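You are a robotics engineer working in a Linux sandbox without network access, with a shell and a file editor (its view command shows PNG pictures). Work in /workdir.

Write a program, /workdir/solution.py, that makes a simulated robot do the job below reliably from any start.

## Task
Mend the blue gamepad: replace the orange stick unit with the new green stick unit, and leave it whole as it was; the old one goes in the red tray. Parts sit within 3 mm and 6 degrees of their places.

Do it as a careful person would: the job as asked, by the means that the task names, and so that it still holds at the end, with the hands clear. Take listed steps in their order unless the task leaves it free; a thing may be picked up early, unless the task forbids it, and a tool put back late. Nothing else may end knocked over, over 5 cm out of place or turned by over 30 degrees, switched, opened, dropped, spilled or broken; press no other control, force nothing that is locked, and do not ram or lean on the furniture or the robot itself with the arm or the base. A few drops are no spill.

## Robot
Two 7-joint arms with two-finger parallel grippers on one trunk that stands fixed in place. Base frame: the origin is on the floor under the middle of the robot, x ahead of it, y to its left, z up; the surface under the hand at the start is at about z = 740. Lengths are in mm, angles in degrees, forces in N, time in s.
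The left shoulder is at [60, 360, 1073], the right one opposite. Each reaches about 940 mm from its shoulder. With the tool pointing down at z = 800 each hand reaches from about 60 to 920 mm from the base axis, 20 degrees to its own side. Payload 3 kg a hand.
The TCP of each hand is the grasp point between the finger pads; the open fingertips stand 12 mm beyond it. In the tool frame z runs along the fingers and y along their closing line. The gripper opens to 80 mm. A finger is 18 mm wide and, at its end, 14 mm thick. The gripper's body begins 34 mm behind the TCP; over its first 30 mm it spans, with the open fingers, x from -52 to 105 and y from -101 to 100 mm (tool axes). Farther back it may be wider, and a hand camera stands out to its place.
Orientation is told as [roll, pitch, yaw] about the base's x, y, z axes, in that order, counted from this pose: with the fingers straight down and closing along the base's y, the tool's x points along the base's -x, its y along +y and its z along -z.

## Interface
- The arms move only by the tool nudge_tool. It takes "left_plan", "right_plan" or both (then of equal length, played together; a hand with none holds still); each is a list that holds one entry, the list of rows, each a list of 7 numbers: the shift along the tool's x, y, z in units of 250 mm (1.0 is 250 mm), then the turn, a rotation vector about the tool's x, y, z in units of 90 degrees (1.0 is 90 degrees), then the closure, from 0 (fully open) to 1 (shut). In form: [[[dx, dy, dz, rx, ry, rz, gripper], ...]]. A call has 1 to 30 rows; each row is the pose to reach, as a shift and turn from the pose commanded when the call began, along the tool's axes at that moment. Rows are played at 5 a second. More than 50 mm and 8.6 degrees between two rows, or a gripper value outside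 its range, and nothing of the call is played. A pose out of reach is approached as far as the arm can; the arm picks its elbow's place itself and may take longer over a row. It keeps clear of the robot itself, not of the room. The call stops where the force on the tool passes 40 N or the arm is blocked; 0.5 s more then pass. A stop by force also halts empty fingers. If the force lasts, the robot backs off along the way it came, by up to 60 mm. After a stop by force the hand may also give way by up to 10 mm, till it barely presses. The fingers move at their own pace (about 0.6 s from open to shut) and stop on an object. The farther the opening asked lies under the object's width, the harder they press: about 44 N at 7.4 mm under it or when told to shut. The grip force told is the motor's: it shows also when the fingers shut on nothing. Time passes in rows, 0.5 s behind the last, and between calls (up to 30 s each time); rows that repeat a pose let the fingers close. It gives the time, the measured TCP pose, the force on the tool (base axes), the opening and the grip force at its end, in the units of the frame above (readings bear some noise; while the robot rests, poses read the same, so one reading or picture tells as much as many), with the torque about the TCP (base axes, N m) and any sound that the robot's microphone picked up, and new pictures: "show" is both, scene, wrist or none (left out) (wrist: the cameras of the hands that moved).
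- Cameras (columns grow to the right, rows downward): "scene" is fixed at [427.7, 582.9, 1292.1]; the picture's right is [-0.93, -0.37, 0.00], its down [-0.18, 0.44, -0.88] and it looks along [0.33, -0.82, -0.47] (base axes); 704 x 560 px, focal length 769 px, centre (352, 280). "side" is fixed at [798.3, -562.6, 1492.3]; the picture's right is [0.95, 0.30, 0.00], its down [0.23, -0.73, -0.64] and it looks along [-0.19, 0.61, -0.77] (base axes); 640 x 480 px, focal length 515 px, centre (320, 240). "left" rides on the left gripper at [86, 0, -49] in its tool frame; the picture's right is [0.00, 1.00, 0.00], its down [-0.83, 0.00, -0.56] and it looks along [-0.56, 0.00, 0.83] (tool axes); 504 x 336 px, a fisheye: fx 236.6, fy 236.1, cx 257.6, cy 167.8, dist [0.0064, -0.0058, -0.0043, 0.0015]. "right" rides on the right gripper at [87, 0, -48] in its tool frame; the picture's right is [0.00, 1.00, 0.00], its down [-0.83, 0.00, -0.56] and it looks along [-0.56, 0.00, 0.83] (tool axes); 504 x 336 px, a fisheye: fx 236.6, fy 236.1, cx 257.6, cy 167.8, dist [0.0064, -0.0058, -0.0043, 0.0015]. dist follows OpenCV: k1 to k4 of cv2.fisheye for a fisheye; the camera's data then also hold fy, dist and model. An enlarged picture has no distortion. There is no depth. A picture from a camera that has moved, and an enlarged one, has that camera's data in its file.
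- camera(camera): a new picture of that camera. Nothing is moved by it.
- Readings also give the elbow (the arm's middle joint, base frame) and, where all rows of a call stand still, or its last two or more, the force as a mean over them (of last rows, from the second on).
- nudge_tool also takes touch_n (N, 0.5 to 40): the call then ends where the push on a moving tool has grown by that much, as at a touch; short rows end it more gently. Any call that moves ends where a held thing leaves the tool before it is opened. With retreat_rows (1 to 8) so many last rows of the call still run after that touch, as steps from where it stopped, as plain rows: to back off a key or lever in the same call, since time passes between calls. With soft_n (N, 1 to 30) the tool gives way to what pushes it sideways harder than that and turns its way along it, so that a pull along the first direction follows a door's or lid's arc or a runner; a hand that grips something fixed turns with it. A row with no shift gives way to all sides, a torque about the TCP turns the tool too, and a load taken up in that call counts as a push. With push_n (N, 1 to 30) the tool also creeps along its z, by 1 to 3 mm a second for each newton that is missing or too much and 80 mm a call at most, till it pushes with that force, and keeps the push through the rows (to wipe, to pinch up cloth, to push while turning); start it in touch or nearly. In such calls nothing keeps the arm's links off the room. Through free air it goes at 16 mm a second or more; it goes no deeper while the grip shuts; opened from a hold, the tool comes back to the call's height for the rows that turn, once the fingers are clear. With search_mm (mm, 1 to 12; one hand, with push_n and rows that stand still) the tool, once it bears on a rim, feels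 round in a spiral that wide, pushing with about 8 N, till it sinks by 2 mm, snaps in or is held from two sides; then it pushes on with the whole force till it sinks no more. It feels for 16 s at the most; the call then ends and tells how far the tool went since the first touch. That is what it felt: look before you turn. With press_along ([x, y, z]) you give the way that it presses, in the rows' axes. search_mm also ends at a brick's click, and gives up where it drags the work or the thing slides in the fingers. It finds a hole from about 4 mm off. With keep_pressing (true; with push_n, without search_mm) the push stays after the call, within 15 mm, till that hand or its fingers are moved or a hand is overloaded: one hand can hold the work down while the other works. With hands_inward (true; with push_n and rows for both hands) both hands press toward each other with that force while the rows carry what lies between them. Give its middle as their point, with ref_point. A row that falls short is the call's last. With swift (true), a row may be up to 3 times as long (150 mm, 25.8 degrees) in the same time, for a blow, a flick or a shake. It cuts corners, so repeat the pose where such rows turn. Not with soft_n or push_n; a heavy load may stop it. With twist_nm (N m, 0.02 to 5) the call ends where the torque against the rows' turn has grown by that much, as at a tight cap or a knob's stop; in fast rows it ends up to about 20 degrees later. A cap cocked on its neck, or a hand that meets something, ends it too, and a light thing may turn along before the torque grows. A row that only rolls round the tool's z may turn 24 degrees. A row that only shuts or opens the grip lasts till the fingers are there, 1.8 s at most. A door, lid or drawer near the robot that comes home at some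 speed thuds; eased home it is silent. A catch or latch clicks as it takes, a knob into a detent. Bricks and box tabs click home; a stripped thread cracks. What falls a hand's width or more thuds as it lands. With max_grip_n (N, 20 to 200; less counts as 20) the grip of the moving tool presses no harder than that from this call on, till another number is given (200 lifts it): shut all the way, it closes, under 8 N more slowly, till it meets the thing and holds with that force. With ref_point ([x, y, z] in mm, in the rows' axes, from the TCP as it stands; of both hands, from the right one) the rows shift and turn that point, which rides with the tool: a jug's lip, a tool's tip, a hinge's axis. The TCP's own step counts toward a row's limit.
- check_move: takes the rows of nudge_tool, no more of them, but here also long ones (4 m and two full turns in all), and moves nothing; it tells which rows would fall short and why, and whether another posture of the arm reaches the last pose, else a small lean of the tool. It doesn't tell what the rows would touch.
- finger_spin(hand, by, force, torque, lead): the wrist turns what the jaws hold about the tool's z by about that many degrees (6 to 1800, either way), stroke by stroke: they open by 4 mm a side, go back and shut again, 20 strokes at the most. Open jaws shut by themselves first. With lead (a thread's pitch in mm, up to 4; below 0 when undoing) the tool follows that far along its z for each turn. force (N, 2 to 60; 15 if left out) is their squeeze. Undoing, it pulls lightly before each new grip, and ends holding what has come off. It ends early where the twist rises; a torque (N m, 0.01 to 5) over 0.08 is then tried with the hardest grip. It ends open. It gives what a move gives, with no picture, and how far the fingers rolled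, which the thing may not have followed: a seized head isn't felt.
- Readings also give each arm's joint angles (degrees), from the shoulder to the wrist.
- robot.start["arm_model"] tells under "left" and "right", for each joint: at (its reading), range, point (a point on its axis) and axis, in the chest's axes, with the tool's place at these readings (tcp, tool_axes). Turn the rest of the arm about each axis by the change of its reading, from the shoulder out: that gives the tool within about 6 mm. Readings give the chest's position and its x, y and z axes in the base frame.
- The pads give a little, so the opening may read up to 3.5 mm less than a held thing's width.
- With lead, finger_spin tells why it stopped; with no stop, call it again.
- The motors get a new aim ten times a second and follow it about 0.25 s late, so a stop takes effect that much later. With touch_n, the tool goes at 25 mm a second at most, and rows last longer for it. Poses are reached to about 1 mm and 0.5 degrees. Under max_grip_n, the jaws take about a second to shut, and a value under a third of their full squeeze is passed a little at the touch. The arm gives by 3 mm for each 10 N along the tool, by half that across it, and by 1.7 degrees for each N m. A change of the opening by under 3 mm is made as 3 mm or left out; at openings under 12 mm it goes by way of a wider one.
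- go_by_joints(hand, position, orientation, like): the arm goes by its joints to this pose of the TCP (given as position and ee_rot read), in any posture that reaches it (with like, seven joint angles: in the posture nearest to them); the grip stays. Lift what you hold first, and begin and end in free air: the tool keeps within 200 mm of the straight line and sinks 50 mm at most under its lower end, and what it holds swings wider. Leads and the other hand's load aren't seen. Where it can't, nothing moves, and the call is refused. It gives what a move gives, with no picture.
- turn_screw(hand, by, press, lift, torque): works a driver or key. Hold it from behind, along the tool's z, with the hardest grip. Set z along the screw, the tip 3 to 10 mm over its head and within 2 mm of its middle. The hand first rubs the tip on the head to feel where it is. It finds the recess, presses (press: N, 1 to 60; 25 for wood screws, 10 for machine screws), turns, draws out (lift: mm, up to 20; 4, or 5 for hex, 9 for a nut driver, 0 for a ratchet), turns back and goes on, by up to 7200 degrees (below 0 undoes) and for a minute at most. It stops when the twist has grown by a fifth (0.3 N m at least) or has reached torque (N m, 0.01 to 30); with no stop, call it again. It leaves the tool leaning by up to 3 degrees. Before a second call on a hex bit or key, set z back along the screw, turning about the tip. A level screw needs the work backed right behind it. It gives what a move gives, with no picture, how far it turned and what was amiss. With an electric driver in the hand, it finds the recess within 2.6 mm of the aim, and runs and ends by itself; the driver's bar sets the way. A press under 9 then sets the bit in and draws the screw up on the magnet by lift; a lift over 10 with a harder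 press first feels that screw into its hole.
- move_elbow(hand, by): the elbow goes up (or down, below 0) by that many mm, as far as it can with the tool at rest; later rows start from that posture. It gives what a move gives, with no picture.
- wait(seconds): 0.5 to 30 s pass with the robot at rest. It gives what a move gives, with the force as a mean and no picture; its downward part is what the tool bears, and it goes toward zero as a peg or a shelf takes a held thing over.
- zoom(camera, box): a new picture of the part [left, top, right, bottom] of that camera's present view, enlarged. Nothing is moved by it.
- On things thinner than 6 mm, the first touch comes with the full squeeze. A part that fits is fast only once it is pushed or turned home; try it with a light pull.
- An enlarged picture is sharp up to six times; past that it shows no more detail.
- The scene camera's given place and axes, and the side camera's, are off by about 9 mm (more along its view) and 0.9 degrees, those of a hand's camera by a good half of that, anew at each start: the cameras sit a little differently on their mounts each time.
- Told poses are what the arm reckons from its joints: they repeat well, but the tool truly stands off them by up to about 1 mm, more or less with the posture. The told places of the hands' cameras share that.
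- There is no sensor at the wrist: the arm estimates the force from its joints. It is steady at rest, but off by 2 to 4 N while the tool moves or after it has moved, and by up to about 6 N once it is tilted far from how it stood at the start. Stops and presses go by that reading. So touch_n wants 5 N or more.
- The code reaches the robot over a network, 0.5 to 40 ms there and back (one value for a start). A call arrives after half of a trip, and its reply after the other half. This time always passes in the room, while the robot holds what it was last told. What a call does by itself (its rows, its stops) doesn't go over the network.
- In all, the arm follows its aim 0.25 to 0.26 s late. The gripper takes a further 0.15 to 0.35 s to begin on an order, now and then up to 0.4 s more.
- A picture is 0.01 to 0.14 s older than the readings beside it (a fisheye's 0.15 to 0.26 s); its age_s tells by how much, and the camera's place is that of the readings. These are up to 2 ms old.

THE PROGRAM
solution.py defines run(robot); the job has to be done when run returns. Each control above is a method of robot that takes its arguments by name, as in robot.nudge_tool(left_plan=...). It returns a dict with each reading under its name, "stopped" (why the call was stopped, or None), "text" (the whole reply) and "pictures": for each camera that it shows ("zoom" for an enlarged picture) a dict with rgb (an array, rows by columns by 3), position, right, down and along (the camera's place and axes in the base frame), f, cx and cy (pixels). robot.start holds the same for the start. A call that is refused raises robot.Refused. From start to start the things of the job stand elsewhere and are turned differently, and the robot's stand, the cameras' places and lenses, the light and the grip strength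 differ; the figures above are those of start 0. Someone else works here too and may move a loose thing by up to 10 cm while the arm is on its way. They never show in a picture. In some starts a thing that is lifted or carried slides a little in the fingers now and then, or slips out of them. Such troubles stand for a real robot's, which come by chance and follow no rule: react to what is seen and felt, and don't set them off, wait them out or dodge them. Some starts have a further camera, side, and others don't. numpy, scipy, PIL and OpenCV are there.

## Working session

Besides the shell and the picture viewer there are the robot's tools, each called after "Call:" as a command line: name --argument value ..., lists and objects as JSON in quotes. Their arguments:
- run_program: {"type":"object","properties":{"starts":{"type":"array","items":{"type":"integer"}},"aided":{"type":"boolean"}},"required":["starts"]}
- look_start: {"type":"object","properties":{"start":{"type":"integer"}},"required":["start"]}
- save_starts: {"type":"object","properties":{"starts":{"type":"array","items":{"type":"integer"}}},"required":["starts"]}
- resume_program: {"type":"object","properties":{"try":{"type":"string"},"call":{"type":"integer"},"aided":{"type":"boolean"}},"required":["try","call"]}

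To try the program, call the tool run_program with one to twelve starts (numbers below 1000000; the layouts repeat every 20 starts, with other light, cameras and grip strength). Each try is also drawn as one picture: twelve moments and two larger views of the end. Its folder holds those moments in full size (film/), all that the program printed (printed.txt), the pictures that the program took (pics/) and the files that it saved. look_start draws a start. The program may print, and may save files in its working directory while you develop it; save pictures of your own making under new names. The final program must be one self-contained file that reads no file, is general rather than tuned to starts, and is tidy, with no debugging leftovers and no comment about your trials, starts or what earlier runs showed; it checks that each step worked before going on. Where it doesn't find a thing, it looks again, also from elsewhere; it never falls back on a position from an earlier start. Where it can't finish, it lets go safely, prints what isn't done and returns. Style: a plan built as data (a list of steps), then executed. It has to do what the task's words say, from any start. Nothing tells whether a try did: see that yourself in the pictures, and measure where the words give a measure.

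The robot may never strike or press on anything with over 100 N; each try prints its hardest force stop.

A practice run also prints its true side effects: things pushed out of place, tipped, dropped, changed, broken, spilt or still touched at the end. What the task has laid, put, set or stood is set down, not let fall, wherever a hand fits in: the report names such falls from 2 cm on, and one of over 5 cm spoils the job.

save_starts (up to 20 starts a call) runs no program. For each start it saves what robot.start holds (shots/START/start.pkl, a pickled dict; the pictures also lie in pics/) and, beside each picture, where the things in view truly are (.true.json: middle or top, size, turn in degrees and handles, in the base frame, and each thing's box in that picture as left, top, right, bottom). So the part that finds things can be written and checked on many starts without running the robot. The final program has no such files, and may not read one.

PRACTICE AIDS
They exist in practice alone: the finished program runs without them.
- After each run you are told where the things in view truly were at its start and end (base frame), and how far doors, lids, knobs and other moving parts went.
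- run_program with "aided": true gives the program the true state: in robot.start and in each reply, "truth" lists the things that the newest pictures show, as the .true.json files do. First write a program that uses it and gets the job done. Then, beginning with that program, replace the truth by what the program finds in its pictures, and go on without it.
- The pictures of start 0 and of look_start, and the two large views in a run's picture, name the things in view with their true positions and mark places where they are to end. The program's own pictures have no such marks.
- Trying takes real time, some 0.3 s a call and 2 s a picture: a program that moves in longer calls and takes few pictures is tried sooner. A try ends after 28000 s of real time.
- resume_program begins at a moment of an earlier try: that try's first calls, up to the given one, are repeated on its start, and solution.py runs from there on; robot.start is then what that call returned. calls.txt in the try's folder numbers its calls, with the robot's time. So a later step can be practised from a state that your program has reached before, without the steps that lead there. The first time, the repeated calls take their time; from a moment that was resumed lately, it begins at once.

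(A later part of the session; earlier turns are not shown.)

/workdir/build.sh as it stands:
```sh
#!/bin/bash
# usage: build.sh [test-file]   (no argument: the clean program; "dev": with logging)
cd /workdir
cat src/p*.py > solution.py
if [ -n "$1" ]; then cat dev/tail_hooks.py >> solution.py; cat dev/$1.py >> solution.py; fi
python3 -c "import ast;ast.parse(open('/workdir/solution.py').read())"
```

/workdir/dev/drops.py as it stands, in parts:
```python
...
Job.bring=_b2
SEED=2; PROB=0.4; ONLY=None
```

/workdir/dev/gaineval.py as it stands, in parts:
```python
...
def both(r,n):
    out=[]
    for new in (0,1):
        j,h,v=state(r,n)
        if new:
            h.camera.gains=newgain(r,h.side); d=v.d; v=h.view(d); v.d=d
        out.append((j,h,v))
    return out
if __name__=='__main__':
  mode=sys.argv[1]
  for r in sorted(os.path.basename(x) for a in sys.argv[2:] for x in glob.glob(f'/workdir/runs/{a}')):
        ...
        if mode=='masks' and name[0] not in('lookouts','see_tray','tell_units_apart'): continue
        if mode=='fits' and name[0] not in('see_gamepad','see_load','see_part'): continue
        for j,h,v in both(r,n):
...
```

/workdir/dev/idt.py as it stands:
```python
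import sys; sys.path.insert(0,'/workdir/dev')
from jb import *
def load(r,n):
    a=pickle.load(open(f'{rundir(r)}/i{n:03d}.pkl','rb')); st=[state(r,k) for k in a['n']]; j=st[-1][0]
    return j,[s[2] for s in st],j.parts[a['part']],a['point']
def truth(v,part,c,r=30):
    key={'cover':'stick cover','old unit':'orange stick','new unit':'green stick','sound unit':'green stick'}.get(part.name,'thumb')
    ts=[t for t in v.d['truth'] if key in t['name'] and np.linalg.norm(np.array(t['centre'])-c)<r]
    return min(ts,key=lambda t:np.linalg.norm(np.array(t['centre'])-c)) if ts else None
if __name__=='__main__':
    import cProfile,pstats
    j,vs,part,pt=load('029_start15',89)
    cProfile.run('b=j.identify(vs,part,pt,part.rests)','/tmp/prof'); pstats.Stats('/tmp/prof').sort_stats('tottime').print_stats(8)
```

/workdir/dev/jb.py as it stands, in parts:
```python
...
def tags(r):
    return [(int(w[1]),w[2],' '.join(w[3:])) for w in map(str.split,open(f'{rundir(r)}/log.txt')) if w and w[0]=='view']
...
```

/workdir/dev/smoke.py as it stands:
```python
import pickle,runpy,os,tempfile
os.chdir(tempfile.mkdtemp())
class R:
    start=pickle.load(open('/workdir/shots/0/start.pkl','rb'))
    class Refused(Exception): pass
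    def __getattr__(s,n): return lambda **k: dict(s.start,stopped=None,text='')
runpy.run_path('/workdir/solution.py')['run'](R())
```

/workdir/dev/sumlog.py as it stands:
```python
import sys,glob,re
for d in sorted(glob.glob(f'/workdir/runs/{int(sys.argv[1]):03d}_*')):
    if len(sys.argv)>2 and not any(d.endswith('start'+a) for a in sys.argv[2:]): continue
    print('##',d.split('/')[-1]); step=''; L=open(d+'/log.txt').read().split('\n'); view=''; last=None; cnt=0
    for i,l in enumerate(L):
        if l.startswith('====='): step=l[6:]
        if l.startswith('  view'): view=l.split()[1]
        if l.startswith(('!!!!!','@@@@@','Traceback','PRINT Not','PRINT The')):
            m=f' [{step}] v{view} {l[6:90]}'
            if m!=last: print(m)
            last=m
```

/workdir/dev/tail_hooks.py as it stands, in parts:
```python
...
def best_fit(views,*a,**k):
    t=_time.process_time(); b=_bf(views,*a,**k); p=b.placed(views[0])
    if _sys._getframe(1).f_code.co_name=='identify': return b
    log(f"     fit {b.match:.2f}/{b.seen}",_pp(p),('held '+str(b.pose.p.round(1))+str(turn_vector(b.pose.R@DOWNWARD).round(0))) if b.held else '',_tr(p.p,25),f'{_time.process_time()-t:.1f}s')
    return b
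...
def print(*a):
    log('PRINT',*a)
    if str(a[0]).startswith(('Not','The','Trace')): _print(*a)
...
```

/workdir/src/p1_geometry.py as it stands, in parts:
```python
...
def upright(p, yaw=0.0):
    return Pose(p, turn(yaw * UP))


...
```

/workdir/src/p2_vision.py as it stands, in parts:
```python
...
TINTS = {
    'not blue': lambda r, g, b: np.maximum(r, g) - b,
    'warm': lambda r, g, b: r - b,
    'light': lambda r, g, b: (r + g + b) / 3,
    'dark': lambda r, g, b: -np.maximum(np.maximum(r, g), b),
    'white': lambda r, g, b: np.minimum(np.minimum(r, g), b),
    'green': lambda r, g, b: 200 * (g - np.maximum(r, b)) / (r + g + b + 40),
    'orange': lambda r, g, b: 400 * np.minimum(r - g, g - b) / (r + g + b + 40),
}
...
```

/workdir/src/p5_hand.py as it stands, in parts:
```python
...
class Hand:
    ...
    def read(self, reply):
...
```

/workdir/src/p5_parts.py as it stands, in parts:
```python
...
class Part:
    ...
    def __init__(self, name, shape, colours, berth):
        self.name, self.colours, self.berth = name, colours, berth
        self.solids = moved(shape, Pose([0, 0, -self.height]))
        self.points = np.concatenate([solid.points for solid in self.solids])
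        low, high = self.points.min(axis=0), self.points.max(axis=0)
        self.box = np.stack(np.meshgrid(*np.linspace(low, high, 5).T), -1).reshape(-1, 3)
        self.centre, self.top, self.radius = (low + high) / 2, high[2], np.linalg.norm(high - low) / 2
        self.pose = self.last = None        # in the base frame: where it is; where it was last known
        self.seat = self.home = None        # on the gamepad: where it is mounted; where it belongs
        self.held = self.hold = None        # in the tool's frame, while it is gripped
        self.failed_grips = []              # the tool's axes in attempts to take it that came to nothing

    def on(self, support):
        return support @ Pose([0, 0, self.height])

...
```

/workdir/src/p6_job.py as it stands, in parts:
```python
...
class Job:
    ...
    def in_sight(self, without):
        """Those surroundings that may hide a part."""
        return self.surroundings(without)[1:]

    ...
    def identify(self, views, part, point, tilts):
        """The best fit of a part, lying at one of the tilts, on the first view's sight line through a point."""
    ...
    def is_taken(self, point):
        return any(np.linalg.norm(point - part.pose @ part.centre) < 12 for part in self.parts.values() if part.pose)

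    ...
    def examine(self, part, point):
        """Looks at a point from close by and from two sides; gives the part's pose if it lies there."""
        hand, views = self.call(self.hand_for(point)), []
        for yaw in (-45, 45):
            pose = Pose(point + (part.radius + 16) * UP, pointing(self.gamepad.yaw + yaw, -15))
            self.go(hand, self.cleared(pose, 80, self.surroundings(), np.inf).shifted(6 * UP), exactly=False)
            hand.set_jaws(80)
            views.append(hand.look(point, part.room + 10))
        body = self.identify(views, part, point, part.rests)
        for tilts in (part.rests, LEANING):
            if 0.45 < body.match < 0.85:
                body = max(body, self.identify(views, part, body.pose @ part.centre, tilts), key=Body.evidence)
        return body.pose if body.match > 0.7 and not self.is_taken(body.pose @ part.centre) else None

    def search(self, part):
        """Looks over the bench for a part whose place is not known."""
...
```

View /workdir/pics/t.png

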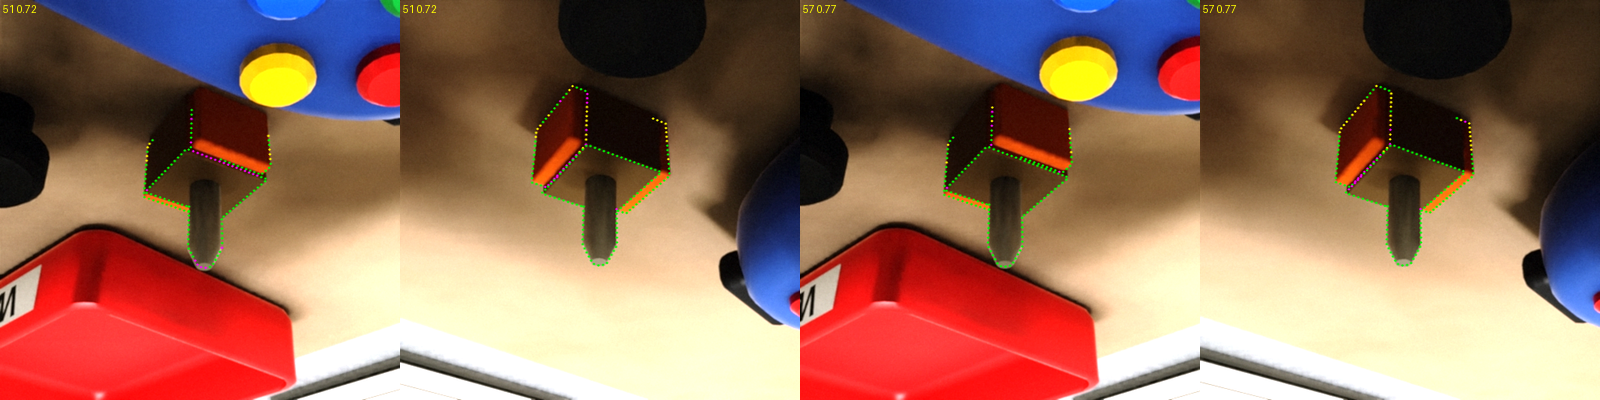

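```bash
cd /workdir && cat > /tmp/t.py <<'EOF'
exec(open('/workdir/dev/gaineval.py').read().split("if __name__=='__main__':\n  mode")[0])
variants={'old':TINTS['orange'],
 'x2':lambda r,g,b: 330*np.minimum(r-g,2*(g-b))/(r+g+b+40),
 'x3':lambda r,g,b: 300*np.minimum(r-g,3*(g-b))/(r+g+b+40),
 'x5':lambda r,g,b: 300*np.minimum(r-g,5*(g-b))/(r+g+b+40)}
res=collections.defaultdict(list)
for r in sorted(os.path.basename(x) for x in glob.glob('/workdir/runs/030_*')+glob.glob('/workdir/runs/033_*')):
    for n,side,tag in tags(r):
        name=tag.split('<')[0].split(':')
        if name[0] not in('see_load','see_part') or name[1] not in('old_unit','cover'): continue
        if name[1]=='cover' and n%3: continue
        j,h,v=both(r,n)[1]; part=j.parts[name[1].replace('_',' ')]; row=[]
        for k,f in variants.items():
            TINTS['orange']=f; v.tinted={}
            if name[0]=='see_load': b=best_fit([v],part.solids,[part.held],part.play,5.,held=True)
            else: b=best_fit([v],part.solids,[part.pose],(4,4,1,0,0,5),5.,j.in_sight(part))
            if not row: p0=b.pose.p
            row+=[b.match,np.linalg.norm(b.pose.p-p0)]
        res[tag].append(row)
for k,v in res.items(): v=np.array(v); print(k,len(v),'mean',v[:,::2].mean(0),'min',v[:,::2].min(0),'shift',v[:,1::2].max(0))
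EOF
python3 /tmp/t.py
```

```text
see_load:cover<take 11 mean [0.94 0.94 0.94 0.94] min [0.89 0.89 0.89 0.89] shift [0.   0.01 0.02 0.03]
see_load:old_unit<take 14 mean [0.99 0.99 0.99 0.99] min [0.96 0.95 0.95 0.95] shift [0.   0.23 0.15 0.31]
see_load:old_unit<put 14 mean [0.96 0.96 0.96 0.96] min [0.93 0.93 0.93 0.93] shift [0.   0.06 0.3  0.67]
see_part:old_unit<release 13 mean [0.98 0.99 0.99 0.99] min [0.96 0.97 0.96 0.97] shift [0.   0.2  0.38 0.54]
see_part:cover<seat 8 mean [0.99 0.99 0.99 0.99] min [0.99 0.99 0.99 0.98] shift [0.   0.02 0.02 0.02]
see_part:old_unit<see_from_above 13 mean [0.98 0.98 0.99 0.99] min [0.96 0.96 0.98 0.98] shift [0.   0.17 0.3  0.72]
see_load:cover<put 4 mean [0.94 0.94 0.94 0.94] min [0.87 0.87 0.87 0.87] shift [0.   0.01 0.01 0.02]
see_part:cover<line_up 2 mean [1. 1. 1. 1.] min [1. 1. 1. 1.] shift [0. 0. 0. 0.]
see_part:cover<release 7 mean [0.99 0.99 0.99 0.99] min [0.98 0.98 0.98 0.98] shift [0.   0.   0.01 0.01]
```

```bash
cd /workdir && python3 - <<'EOF'
def sub(path, old, new):
    s=open(path).read(); assert s.count(old)==1,(path,old,s.count(old)); open(path,'w').write(s.replace(old,new))
sub('src/p2_vision.py',"400 * np.minimum(r - g, g - b) / (r + g + b + 40)","300 * np.minimum(r - g, 3 * (g - b)) / (r + g + b + 40)")
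EOF
cat > /tmp/t.py <<'EOF'
import sys; sys.path.insert(0,'/workdir/dev')
from idt import *
for n in (51,53,57,61,66):
    j,vs,part,pt=load('033_start6',n)
    g=part.on(upright([666.7,-52.2,j.level],13))
    print(n,[round(best_fit(vs,part.solids,[g,g],(9,9,3,9,9,9),slack,j.in_sight(part)).match,2) for slack in (3,10,18)],end=' ')
    b=j.identify(vs,part,pt,part.rests); print(round(b.match,2),b.pose@part.centre)
EOF
python3 /tmp/t.py; ls runs/029_start*/i*.pkl | wc -l; (OMP_NUM_THREADS=1 timeout 500 python3 dev/ideval.py 2 029_start0 029_start3 029_start12 029_start15 031_start18 031_start8 > /tmp/e0.txt; cat /tmp/e0.txt)
```

```text
51 [np.float64(0.88), np.float64(0.88), np.float64(0.88)] 0.88 [666.49 -52.3  761.74]
53 [np.float64(0.91), np.float64(0.91), np.float64(0.91)] 0.92 [666.7  -52.18 761.39]
57 [np.float64(0.91), np.float64(0.91), np.float64(0.91)] 0.91 [666.6  -52.3  761.76]
61 [np.float64(0.87), np.float64(0.88), np.float64(0.87)] 0.9 [666.72 -52.13 761.23]
66 [np.float64(0.91), np.float64(0.91), np.float64(0.91)] 0.91 [666.76 -52.24 761.56]
463
78
start0/15 new u 0.98 0.98/282 t0 err 0.5 true t0 2s
start0/20 new u 0.99 0.99/283 t0 err 0.5 true t0 2s
start0/30 right 0.99 0.99/173 t0 err 0.7 true t0 2s
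start0/44 cover 1.00 1.00/686 t9 err 0.4 true t9 7s
start0/72 cover 0.30 0.63/418 t142 FALSE 24s
start0/74 cover 1.00 1.00/729 t17 err 0.1 true t17 6s
start0/97 left  0.88 0.88/166 t0 err 0.7 true t0 2s
start0/109 right 1.00 1.00/170 t0 err 0.6 true t0 2s
start3/15 new u 0.92 0.92/314 t8 err 0.9 true t8 3s
start3/21 new u 0.99 0.99/337 t0 err 0.6 true t0 2s
start3/48 old u 0.94 0.94/281 t0 err 0.8 true t0 2s
start3/68 cover 0.29 0.38/504 t38 FALSE 26s
start3/70 cover 0.19 0.44/167 t109 FALSE 24s
start3/75 cover 0.25 0.24/393 t148 FALSE 27s
start3/80 cover 0.15 0.34/503 t145 FALSE 25s
start3/84 cover 1.00 1.00/775 t0 err 0.9 true t0 4s
start3/102 left  0.93 0.93/136 t0 err 0.6 true t0 2s
start12/11 new u 1.00 1.00/333 t0 err 1.7 true t0 2s
start12/20 right 0.84 0.86/147 t13 err 2.0 true t9 7s
start12/40 old u 0.64 0.64/298 t83 FALSE 14s
start12/47 old u 0.00 0.63/252 t134 FALSE 13s
start12/49 old u 0.61 0.61/308 t88 err 9.6 true t0 13s
start12/53 old u 0.52 0.63/218 t9 err 10.2 true t0 13s
start12/57 old u 0.63 0.71/286 t5 err 2.4 true t0 14s
start12/68 old u 0.87 0.87/313 t1 err 2.2 true t0 3s
start12/73 old u 0.65 0.84/310 t1 err 2.2 true t0 14s
start12/101 new u 0.99 0.99/334 t1 err 2.5 true t0 2s
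start12/128 left  0.00 0.54/108 t166 FALSE 6s
start12/130 left  0.47 0.47/174 t161 FALSE 6s
start12/136 left  0.95 0.95/149 t3 err 1.7 true t0 2s
start12/159 right 0.54 0.54/113 t173 FALSE 6s
start12/161 right 0.35 0.41/180 t35 FALSE 6s
start12/170 right 0.51 0.51/119 t154 FALSE 6s
start12/172 right 0.50 0.57/143 t133 FALSE 6s
start12/184 right 0.47 0.54/138 t133 FALSE 6s
start12/186 right 0.43 0.44/172 t52 FALSE 6s
start12/199 right 0.67 0.72/133 t140 err 6.7 true t0 7s
start12/201 right 0.00 0.00/68 t168 FALSE 5s
start12/213 right 0.91 0.91/152 t64 err 2.1 true t64 3s
start12/250 right 0.52 0.52/113 t175 FALSE 6s
start12/297 right 0.00 0.75/130 t140 err 7.4 true t0 7s
start12/299 right 0.84 0.84/153 t32 err 1.5 true t33 7s
start12/323 right 0.00 0.73/124 t138 err 5.6 true t0 7s
start12/325 right 0.58 0.58/113 t175 FALSE 6s
start12/337 right 0.86 0.86/153 t31 err 1.2 true t33 2s
start12/339 right 0.00 0.00/0 t0 FALSE 5s
start12/343 right 0.30 0.30/25 t74 FALSE 6s
start15/15 new u 0.94 0.94/306 t16 err 0.7 true t16 2s
start15/21 new u 0.93 0.93/311 t22 err 0.5 true t24 2s
start15/51 new u 0.99 0.99/336 t0 err 0.9 true t0 2s
start15/66 cover 0.24 0.65/248 t36 FALSE 24s
start15/71 cover 0.50 0.49/487 t142 FALSE 25s
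start15/75 cover 0.99 0.99/480 t180 err 1.4 true t180 5s
start15/81 cover 0.30 0.43/377 t175 FALSE 29s
start15/108 cover 0.24 0.50/226 t90 FALSE 26s
start15/110 cover 0.48 0.61/480 t155 FALSE 15s
start18/10 new u 0.98 0.98/333 t0 err 0.8 true t0 3s
start18/33 cover 0.38 0.40/507 t120 FALSE 25s
start18/35 cover 0.41 0.60/608 t49 FALSE 16s
start18/54 cover 0.41 0.41/734 t3 FALSE 25s
start18/56 cover 0.39 0.42/480 t70 FALSE 17s
start18/71 cover 0.33 0.59/480 t157 FALSE 16s
start18/81 cover 0.55 0.55/344 t102 FALSE 15s
start18/83 cover 0.11 0.29/480 t132 FALSE 11s
start18/90 cover 0.39 0.43/521 t44 FALSE 14s
start18/94 cover 1.00 1.00/773 t0 err 1.1 true t0 5s
start18/110 new u 0.99 0.99/341 t0 err 0.8 true t0 2s
start18/128 left  0.99 0.99/163 t0 err 0.9 true t0 2s
start18/139 right 0.89 0.89/172 t1 err 0.7 true t0 2s
start8/10 new u 0.97 0.97/330 t0 err 0.6 true t0 2s
start8/26 right 0.00 0.00/77 t174 err 4.4 true t0 7s
start8/28 right 0.26 0.28/179 t131 FALSE 5s
start8/38 right 0.00 0.00/107 t55 err 3.9 true t0 7s
start8/44 right 0.28 0.28/170 t45 FALSE 5s
start8/48 right 0.87 0.87/177 t64 err 0.8 true t64 2s
start8/76 new u 0.99 0.99/335 t0 err 0.9 true t0 2s
start8/88 cover 0.97 0.97/777 t1 err 1.2 true t0 5s
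start8/102 left  0.99 0.99/173 t0 err 0.8 true t0 2s
```

```bash
cd /workdir && python3 - <<'EOF'
def sub(path, old, new):
    s=open(path).read(); assert s.count(old)==1,(path,old,s.count(old)); open(path,'w').write(s.replace(old,new))
sub('src/p6_job.py',
"""        for yaw in (-45, 45):
""",
"""        for yaw in ((-45, 45), (-80, 10), (-10, 80))[part.failed_looks % 3]:
""")
sub('src/p6_job.py',
"""        return body.pose if body.match > 0.7 and not self.is_taken(body.pose @ part.centre) else None
""",
"""        if body.match > 0.7 and not self.is_taken(body.pose @ part.centre):
            return body.pose
        part.failed_looks += 1
        return None
""")
sub('src/p5_parts.py',
"""        self.failed_grips = []              # the tool's axes in attempts to take it that came to nothing
""",
"""        self.failed_grips = []              # the tool's axes in attempts to take it that came to nothing
        self.failed_looks = 0
""")
sub('dev/drops.py',"SEED=2; PROB=0.4","SEED=3; PROB=0.22")
sub('dev/sumlog.py',"""            last=m""","""            last=m
    E=[(l.split()[2],int(m.group(1))) for l in L for m in [re.search(r' E \\[ *-?\\d+ +(-?\\d+)',l)] if m]
    if E: print(' elbow y',min(e for s,e in E),max(e for s,e in E),'leant' if any('leant' in l for l in L) else '')""")
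EOF
./build.sh drops && python3 dev/smoke.py 2>&1 | tail -3 | cut -c1-100
```

```text
Not done: stand the green unit ready; take off the right thumb grip; take off the left thumb grip; t
```

Call:
run_program --starts '[14,16,17,19,21,23]' --aided true

```text
start 14: the program ran to its end; ended at 551 s after 437 calls; force stops 0; side effects: none; picture: runs/036_start14/film.png
truly, at the start (base frame, mm): green stick unit middle [738.0, 61.0, 761.0], turned 27.0 degrees; black thumb grip middle [626.0, 68.0, 787.0], turned -90.0 degrees; black thumb grip middle [626.0, 33.0, 787.0], turned -90.0 degrees; stick cover middle [629.0, 50.0, 771.0], turned -90.0 degrees; mend tray top [710.0, -145.0, 750.0], turned -90.0 degrees; blue gamepad middle [622.0, 50.0, 760.0], turned -90.0 degrees; brown work board middle [650.0, 50.0, 762.0], turned -90.0 degrees; red tray middle [710.0, -145.0, 757.0], turned -90.0 degrees; blue gamepad leaflet middle [901.0, -7.0, 873.0], turned -90.0 degrees; blue jack plug middle [738.0, -376.0, 746.0], turned -90.0 degrees; yellow cloth middle [599.0, 601.0, 763.0], its own corners [[598.0, 608.0, 741.0], [569.0, 507.0, 741.0], [582.0, 577.0, 800.0], [620.0, 719.0, 741.0]], 22% lying open
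truly, at the end (base frame, mm): green stick unit middle [626.0, 68.0, 772.0], turned 89.0 degrees; black thumb grip middle [626.0, 68.0, 787.0], turned -88.0 degrees; black thumb grip middle [626.0, 32.0, 787.0], turned -90.0 degrees; stick cover middle [630.0, 50.0, 771.0], turned -90.0 degrees; orange stick unit middle [709.0, -144.0, 765.0], turned -90.0 degrees; mend tray top [710.0, -145.0, 750.0], turned -90.0 degrees; blue patch lead middle [603.0, -478.0, 742.0]; yellow patch lead middle [628.0, -478.0, 742.0]; white patch lead middle [654.0, -478.0, 742.0]; yellow cloth middle [599.0, 601.0, 763.0], its own corners [[598.0, 608.0, 741.0], [569.0, 507.0, 741.0], [582.0, 577.0, 800.0], [620.0, 719.0, 741.0]], 22% lying open; red patch lead middle [681.0, -478.0, 742.0]; green patch lead middle [708.0, -478.0, 742.0]; blue jack plug middle [738.0, -376.0, 746.0], turned -90.0 degrees; yellow jack plug middle [766.0, -394.0, 746.0], turned -90.0 degrees; blue jack plug middle [738.0, -580.0, 746.0], turned -90.0 degrees; yellow jack plug middle [766.0, -562.0, 746.0], turned -90.0 degrees
The gamepad is mended.

start 16: the program ran to its end; ended at 1150 s after 885 calls; force stops 0; side effects: none; picture: runs/036_start16/film.png
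truly, at the start (base frame, mm): green stick unit middle [687.0, 158.0, 761.0], turned -64.0 degrees; black thumb grip middle [626.0, -32.0, 787.0], turned -90.0 degrees; black thumb grip middle [626.0, -67.0, 787.0], turned -90.0 degrees; stick cover middle [629.0, -50.0, 771.0], turned -90.0 degrees; mend tray top [710.0, -245.0, 750.0], turned -90.0 degrees; red tray middle [710.0, -245.0, 757.0], turned -90.0 degrees; blue gamepad middle [622.0, -50.0, 760.0], turned -90.0 degrees; blue jack plug middle [738.0, -476.0, 746.0], turned -90.0 degrees; brown work board middle [650.0, -50.0, 762.0], turned -90.0 degrees; yellow cloth middle [599.0, 502.0, 763.0], its own corners [[597.0, 508.0, 741.0], [569.0, 407.0, 741.0], [582.0, 477.0, 800.0], [620.0, 620.0, 741.0]], 22% lying open; yellow jack plug middle [766.0, -494.0, 746.0], turned -90.0 degrees; blue patch lead middle [604.0, -578.0, 742.0]; yellow patch lead middle [629.0, -578.0, 742.0]; white patch lead middle [654.0, -578.0, 742.0]; blue gamepad leaflet middle [912.0, -32.0, 873.0], turned -92.0 degrees; red patch lead middle [681.0, -578.0, 742.0]
truly, at the end (base frame, mm): green stick unit middle [626.0, -32.0, 772.0], turned -90.0 degrees; green stick unit middle [626.0, -68.0, 772.0], turned -90.0 degrees; black thumb grip middle [626.0, -33.0, 787.0], turned -89.0 degrees; black thumb grip middle [571.0, -9.0, 755.0], turned -69.0 degrees; stick cover middle [629.0, -50.0, 771.0], turned -90.0 degrees; orange stick unit middle [707.0, -244.0, 765.0], turned -90.0 degrees; mend tray top [710.0, -245.0, 750.0], turned -90.0 degrees; blue gamepad middle [622.0, -50.0, 760.0], turned -90.0 degrees; brown work board middle [650.0, -50.0, 762.0], turned -90.0 degrees; yellow cloth middle [599.0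, 502.0, 763.0], its own corners [[597.0, 508.0, 741.0], [569.0, 407.0, 741.0], [582.0, 477.0, 800.0], [620.0, 620.0, 741.0]], 22% lying open; blue gamepad leaflet middle [912.0, -32.0, 873.0], turned -92.0 degrees; red tray middle [710.0, -245.0, 757.0], turned -90.0 degrees
RuntimeError: dev time guard

start 17: the program ran to its end; ended at 607 s after 422 calls; force stops 0; side effects: none; picture: runs/036_start17/film.png
truly, at the start (base frame, mm): green stick unit middle [654.0, 181.0, 761.0], turned 15.0 degrees; black thumb grip middle [626.0, 18.0, 787.0], turned -90.0 degrees; black thumb grip middle [626.0, -17.0, 787.0], turned -90.0 degrees; stick cover middle [629.0, 0.0, 771.0], turned -90.0 degrees; mend tray top [710.0, -195.0, 750.0], turned -90.0 degrees; blue gamepad middle [622.0, 0.0, 760.0], turned -90.0 degrees; brown work board middle [650.0, 0.0, 762.0], turned -90.0 degrees; red tray middle [710.0, -195.0, 757.0], turned -90.0 degrees; blue jack plug middle [738.0, -426.0, 746.0], turned -90.0 degrees; blue patch lead middle [603.0, -528.0, 742.0]; yellow patch lead middle [628.0, -528.0, 742.0]; yellow jack plug middle [766.0, -444.0, 746.0], turned -90.0 degrees; white patch lead middle [654.0, -528.0, 742.0]; yellow cloth middle [599.0, 551.0, 763.0], its own corners [[598.0, 558.0, 741.0], [569.0, 457.0, 741.0], [582.0, 527.0, 800.0], [620.0, 669.0, 741.0]], 22% lying open; red patch lead middle [681.0, -528.0, 742.0]; blue gamepad leaflet middle [919.0, 5.0, 873.0], turned -92.0 degrees
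truly, at the end (base frame, mm): green stick unit middle [621.0, 21.0, 768.0], turned 65.0 degrees; green stick unit middle [626.0, -18.0, 772.0], turned -90.0 degrees; black thumb grip middle [634.0, -125.0, 754.0], turned -90.0 degrees; black thumb grip middle [563.0, -215.0, 754.0], turned -90.0 degrees; stick cover middle [560.0, -132.0, 755.0], turned -90.0 degrees; orange stick unit middle [708.0, -193.0, 765.0], turned -90.0 degrees; mend tray top [710.0, -195.0, 750.0], turned -90.0 degrees; yellow cloth middle [599.0, 551.0, 763.0], its own corners [[598.0, 558.0, 741.0], [569.0, 457.0, 741.0], [582.0, 527.0, 800.0], [620.0, 669.0, 741.0]], 22% lying open; blue patch lead middle [603.0, -528.0, 742.0]; yellow patch lead middle [628.0, -528.0, 742.0]; white patch lead middle [654.0, -528.0, 742.0]; red patch lead middle [681.0, -528.0, 742.0]; green patch lead middle [708.0, -528.0, 742.0]; blue jack plug middle [738.0, -426.0, 746.0], turned -90.0 degrees; yellow jack plug middle [766.0, -444.0, 746.0], turned -90.0 degrees; white jack plug middle [794.0, -462.0, 746.0], turned -90.0 degrees
Not done: fit the green unit; check the other unit; snap the cover on; put on the left thumb grip; put on the right thumb grip; check the left thumb grip; check the tray; take the hands away

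start 19: the program ran to its end; ended at 543 s after 457 calls; force stops 0; side effects: none; picture: runs/036_start19/film.png
truly, at the start (base frame, mm): green stick unit middle [658.0, 155.0, 761.0], turned 120.0 degrees; black thumb grip middle [626.0, 18.0, 787.0], turned -90.0 degrees; black thumb grip middle [626.0, -17.0, 787.0], turned -90.0 degrees; stick cover middle [629.0, 0.0, 771.0], turned -90.0 degrees; mend tray top [710.0, -195.0, 750.0], turned -90.0 degrees; red tray middle [710.0, -195.0, 757.0], turned -90.0 degrees; blue gamepad middle [622.0, 0.0, 760.0], turned -90.0 degrees; brown work board middle [650.0, 0.0, 762.0], turned -90.0 degrees; blue jack plug middle [738.0, -426.0, 746.0], turned -90.0 degrees; yellow cloth middle [599.0, 552.0, 763.0], its own corners [[597.0, 558.0, 741.0], [569.0, 457.0, 741.0], [581.0, 527.0, 800.0], [620.0, 670.0, 741.0]], 22% lying open; yellow jack plug middle [766.0, -444.0, 746.0], turned -90.0 degrees
truly, at the end (base frame, mm): green stick unit middle [624.0, 16.0, 772.0], turned 88.0 degrees; black thumb grip middle [624.0, 16.0, 787.0], turned 44.0 degrees; black thumb grip middle [623.0, -18.0, 787.0], turned -89.0 degrees; stick cover middle [627.0, -1.0, 771.0], turned -92.0 degrees; orange stick unit middle [708.0, -194.0, 765.0], turned -91.0 degrees; mend tray top [710.0, -195.0, 750.0], turned -90.0 degrees; yellow cloth middle [599.0, 552.0, 763.0], its own corners [[597.0, 558.0, 741.0], [569.0, 457.0, 741.0], [581.0, 527.0, 800.0], [620.0, 670.0, 741.0]], 22% lying open; blue patch lead middle [604.0, -528.0, 742.0]; yellow patch lead middle [629.0, -528.0, 742.0]; white patch lead middle [654.0, -528.0, 742.0]; red patch lead middle [681.0, -528.0, 742.0]; green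 patch lead middle [708.0, -528.0, 742.0]; blue jack plug middle [738.0, -426.0, 746.0], turned -90.0 degrees; yellow jack plug middle [766.0, -444.0, 746.0], turned -90.0 degrees; white jack plug middle [794.0, -462.0, 746.0], turned -90.0 degrees; red tray middle [710.0, -195.0, 757.0], turned -90.0 degrees
The gamepad is mended.

start 21: the program ran to its end; ended at 294 s after 349 calls; force stops 0; side effects: mend thumb1 is still touched; picture: runs/036_start21/film.png
truly, at the start (base frame, mm): green stick unit middle [772.0, 44.0, 761.0], turned -172.0 degrees; black thumb grip middle [626.0, -132.0, 787.0], turned -90.0 degrees; black thumb grip middle [626.0, -167.0, 787.0], turned -90.0 degrees; stick cover middle [629.0, -150.0, 771.0], turned -90.0 degrees; mend tray top [710.0, -345.0, 750.0], turned -90.0 degrees; blue gamepad middle [622.0, -150.0, 760.0], turned -90.0 degrees; red tray middle [710.0, -345.0, 757.0], turned -90.0 degrees; brown work board middle [650.0, -150.0, 762.0], turned -90.0 degrees
truly, at the end (base frame, mm): green stick unit middle [544.0, -151.0, 761.0], turned -89.0 degrees; green stick unit middle [626.0, -167.0, 772.0], turned -90.0 degrees; black thumb grip middle [634.0, -268.0, 771.0], turned -90.0 degrees; black thumb grip middle [564.0, -364.0, 754.0], turned -90.0 degrees; stick cover middle [629.0, -150.0, 771.0], turned -90.0 degrees; orange stick unit middle [626.0, -132.0, 772.0], turned -90.0 degrees; mend tray top [710.0, -345.0, 750.0], turned -90.0 degrees; red tray middle [710.0, -345.0, 757.0], turned -90.0 degrees; blue gamepad middle [622.0, -150.0, 760.0], turned -90.0 degrees; brown work board middle [650.0, -150.0, 762.0], turned -90.0 degrees; yellow cloth middle [599.0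, 402.0, 763.0], its own corners [[597.0, 408.0, 741.0], [569.0, 307.0, 741.0], [582.0, 377.0, 800.0], [620.0, 520.0, 741.0]], 22% lying open; blue gamepad leaflet middle [915.0, -139.0, 873.0], turned -91.0 degrees; blue jack plug middle [738.0, -576.0, 746.0], turned -90.0 degrees; yellow jack plug middle [766.0, -594.0, 746.0], turned -90.0 degrees; white jack plug middle [795.0, -612.0, 746.0], turned -90.0 degrees; red jack plug middle [823.0, -630.0, 746.0], turned -90.0 degrees
AttributeError: 'NoneType' object has no attribute 'project'

start 23: the program ran to its end; ended at 558 s after 495 calls; force stops 0; side effects: none; picture: runs/036_start23/film.png
truly, at the start (base frame, mm): green stick unit middle [804.0, 178.0, 763.0], turned 61.0 degrees; black thumb grip middle [676.0, 18.0, 787.0], turned -90.0 degrees; black thumb grip middle [676.0, -17.0, 787.0], turned -90.0 degrees; stick cover middle [679.0, 0.0, 771.0], turned -90.0 degrees; mend tray top [760.0, -195.0, 750.0], turned -90.0 degrees; blue gamepad middle [672.0, 0.0, 760.0], turned -90.0 degrees; brown work board middle [700.0, 0.0, 762.0], turned -90.0 degrees; red tray middle [760.0, -195.0, 757.0], turned -90.0 degrees
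truly, at the end (base frame, mm): green stick unit middle [676.0, 18.0, 772.0], turned 90.0 degrees; black thumb grip middle [676.0, 17.0, 787.0], turned -90.0 degrees; black thumb grip middle [676.0, -17.0, 787.0], turned -92.0 degrees; stick cover middle [679.0, 0.0, 771.0], turned -90.0 degrees; orange stick unit middle [757.0, -193.0, 765.0], turned -90.0 degrees; mend tray top [760.0, -195.0, 750.0], turned -90.0 degrees; yellow cloth middle [649.0, 552.0, 763.0], its own corners [[647.0, 558.0, 741.0], [619.0, 457.0, 741.0], [631.0, 527.0, 800.0], [670.0, 670.0, 741.0]], 22% lying open; blue patch lead middle [654.0, -528.0, 742.0]; yellow patch lead middle [679.0, -528.0, 742.0]; white patch lead middle [704.0, -528.0, 742.0]; red patch lead middle [731.0, -528.0, 742.0]; green patch lead middle [758.0, -528.0, 742.0]; blue jack plug middle [788.0, -426.0, 746.0], turned -90.0 degrees; yellow jack plug middle [816.0, -444.0, 746.0], turned -90.0 degrees; red tray middle [760.0, -195.0, 757.0], turned -90.0 degrees; white jack plug middle [844.0, -462.0, 746.0], turned -90.0 degrees
The gamepad is mended.
```

```bash
cd /workdir && python3 dev/sumlog.py 36
```

```text
## 036_start14
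 [left thumb grip board] v20 drop left thumb grip at [628.  32. 817.] open 18.1
 [left thumb grip board] v20 the right hand did not get where it was sent
 [cover board] v32 drop cover at [629.  49. 798.] open 0.0
 [cover board] v32 the cover did not come up with the hand
 [cover home] v53 drop cover at [628. 113. 852.] open 0.0
 [cover home] v53 the right hand did not get where it was sent
 [left thumb grip home] v64 drop left thumb grip at [634. -76. 773.] open 18.8
 [old unit tray] v77 The gamepad is mended.
 elbow y -402 369 
## 036_start16
 [right thumb grip board] v17 drop right thumb grip at [ 594. -167.  802.] open 18.2
 [right thumb grip board] v17 the right hand did not get where it was sent
 [left thumb grip board] v66 drop left thumb grip at [626. -32. 831.] open 18.2
 [left thumb grip board] v66 the left thumb grip did not come up with the hand
 [old unit tray] v80 drop old unit at [ 692. -205.  806.] open 0.0
 [old unit tray] v80 the right hand did not get where it was sent
 [new unit home] v94 drop new unit at [638. -32. 824.] open 0.0
 [new unit home] v94 the right hand did not get where it was sent
 [cover home] v110 drop cover at [628.  -2. 844.] open 0.0
 [cover home] v110 the right hand did not get where it was sent
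 [right thumb grip home] v128 drop right thumb grip at [624. -40. 843.] open 17.8
 [right thumb grip home] v128 the right hand did not get where it was sent
 [right thumb grip home] v206 the right thumb grip is nowhere to be seen
 [right thumb grip home] v252 ack (most recent call last):
 elbow y -543 371 
## 036_start17
 [left thumb grip board] v21 drop left thumb grip at [628. -24. 815.] open 18.4
 [left thumb grip board] v21 the right hand did not get where it was sent
 [old unit tray] v39 drop old unit at [626.  17. 796.] open 4.2
 [new unit home] v46 drop new unit at [626.  18. 810.] open 0.0
 [new unit home] v46 the right hand did not get where it was sent
 [new unit home] v57 the new unit lies where no hand can take it
 [new unit home] v61 the new unit lies where no hand can take it
 [new unit home] v65 the new unit lies where no hand can take it
 [new unit home] v77 the new unit lies where no hand can take it
 [new unit home] v93 the new unit lies where no hand can take it
 [new unit home] v97 the new unit lies where no hand can take it
 [new unit home] v101 the new unit lies where no hand can take it
 [new unit home] v101 Not done: fit the green unit; check the other unit; snap the cover on; put on the le
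 elbow y -393 371 
## 036_start19
 [left thumb grip board] v20 drop left thumb grip at [632. -64. 806.] open 18.3
 [left thumb grip board] v20 the right hand did not get where it was sent
 [cover board] v39 drop cover at [629.  -0. 792.] open 42.6
 [cover board] v39 the cover did not come up with the hand
 [new unit home] v54 drop new unit at [617.  10. 818.] open 0.0
 [new unit home] v54 the right hand did not get where it was sent
 [right thumb grip home] v79 drop right thumb grip at [ 565. -217.  770.] open 17.7
 [old unit tray] v86 The gamepad is mended.
 elbow y -404 374 
## 036_start21
 [left thumb grip board] v23 drop left thumb grip at [ 627. -132.  806.] open 19.9
 [left thumb grip board] v25 the left thumb grip did not go down into its place
 [left thumb grip board] v28 the left thumb grip did not go down into its place
 [left thumb grip board] v31 the left thumb grip did not go down into its place
 [left thumb grip board] v34 the left thumb grip did not go down into its place
 [left thumb grip board] v37 the left thumb grip did not go down into its place
 [left thumb grip board] v40 the left thumb grip did not go down into its place
 [left thumb grip board] v43 the left thumb grip did not go down into its place
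 [left thumb grip board] v46 the left thumb grip did not go down into its place
 [left thumb grip board] v46 ack (most recent call last):
 elbow y -390 420 
## 036_start23
 [new unit board] v15 drop new unit at [806. 178. 791.] open 0.0
 [new unit board] v15 the new unit did not come up with the hand
 [left thumb grip board] v31 the left thumb grip clings to a finger
 [new unit home] v46 drop new unit at [596.   2. 781.] open 4.6
 [cover home] v54 drop cover at [679.  32. 837.] open 0.0
 [cover home] v54 the right hand did not get where it was sent
 [left thumb grip home] v66 drop left thumb grip at [686. -86. 797.] open 17.9
 [left thumb grip home] v66 the right hand did not get where it was sent
 [old unit tray] v84 The gamepad is mended.
 elbow y -410 418 
```

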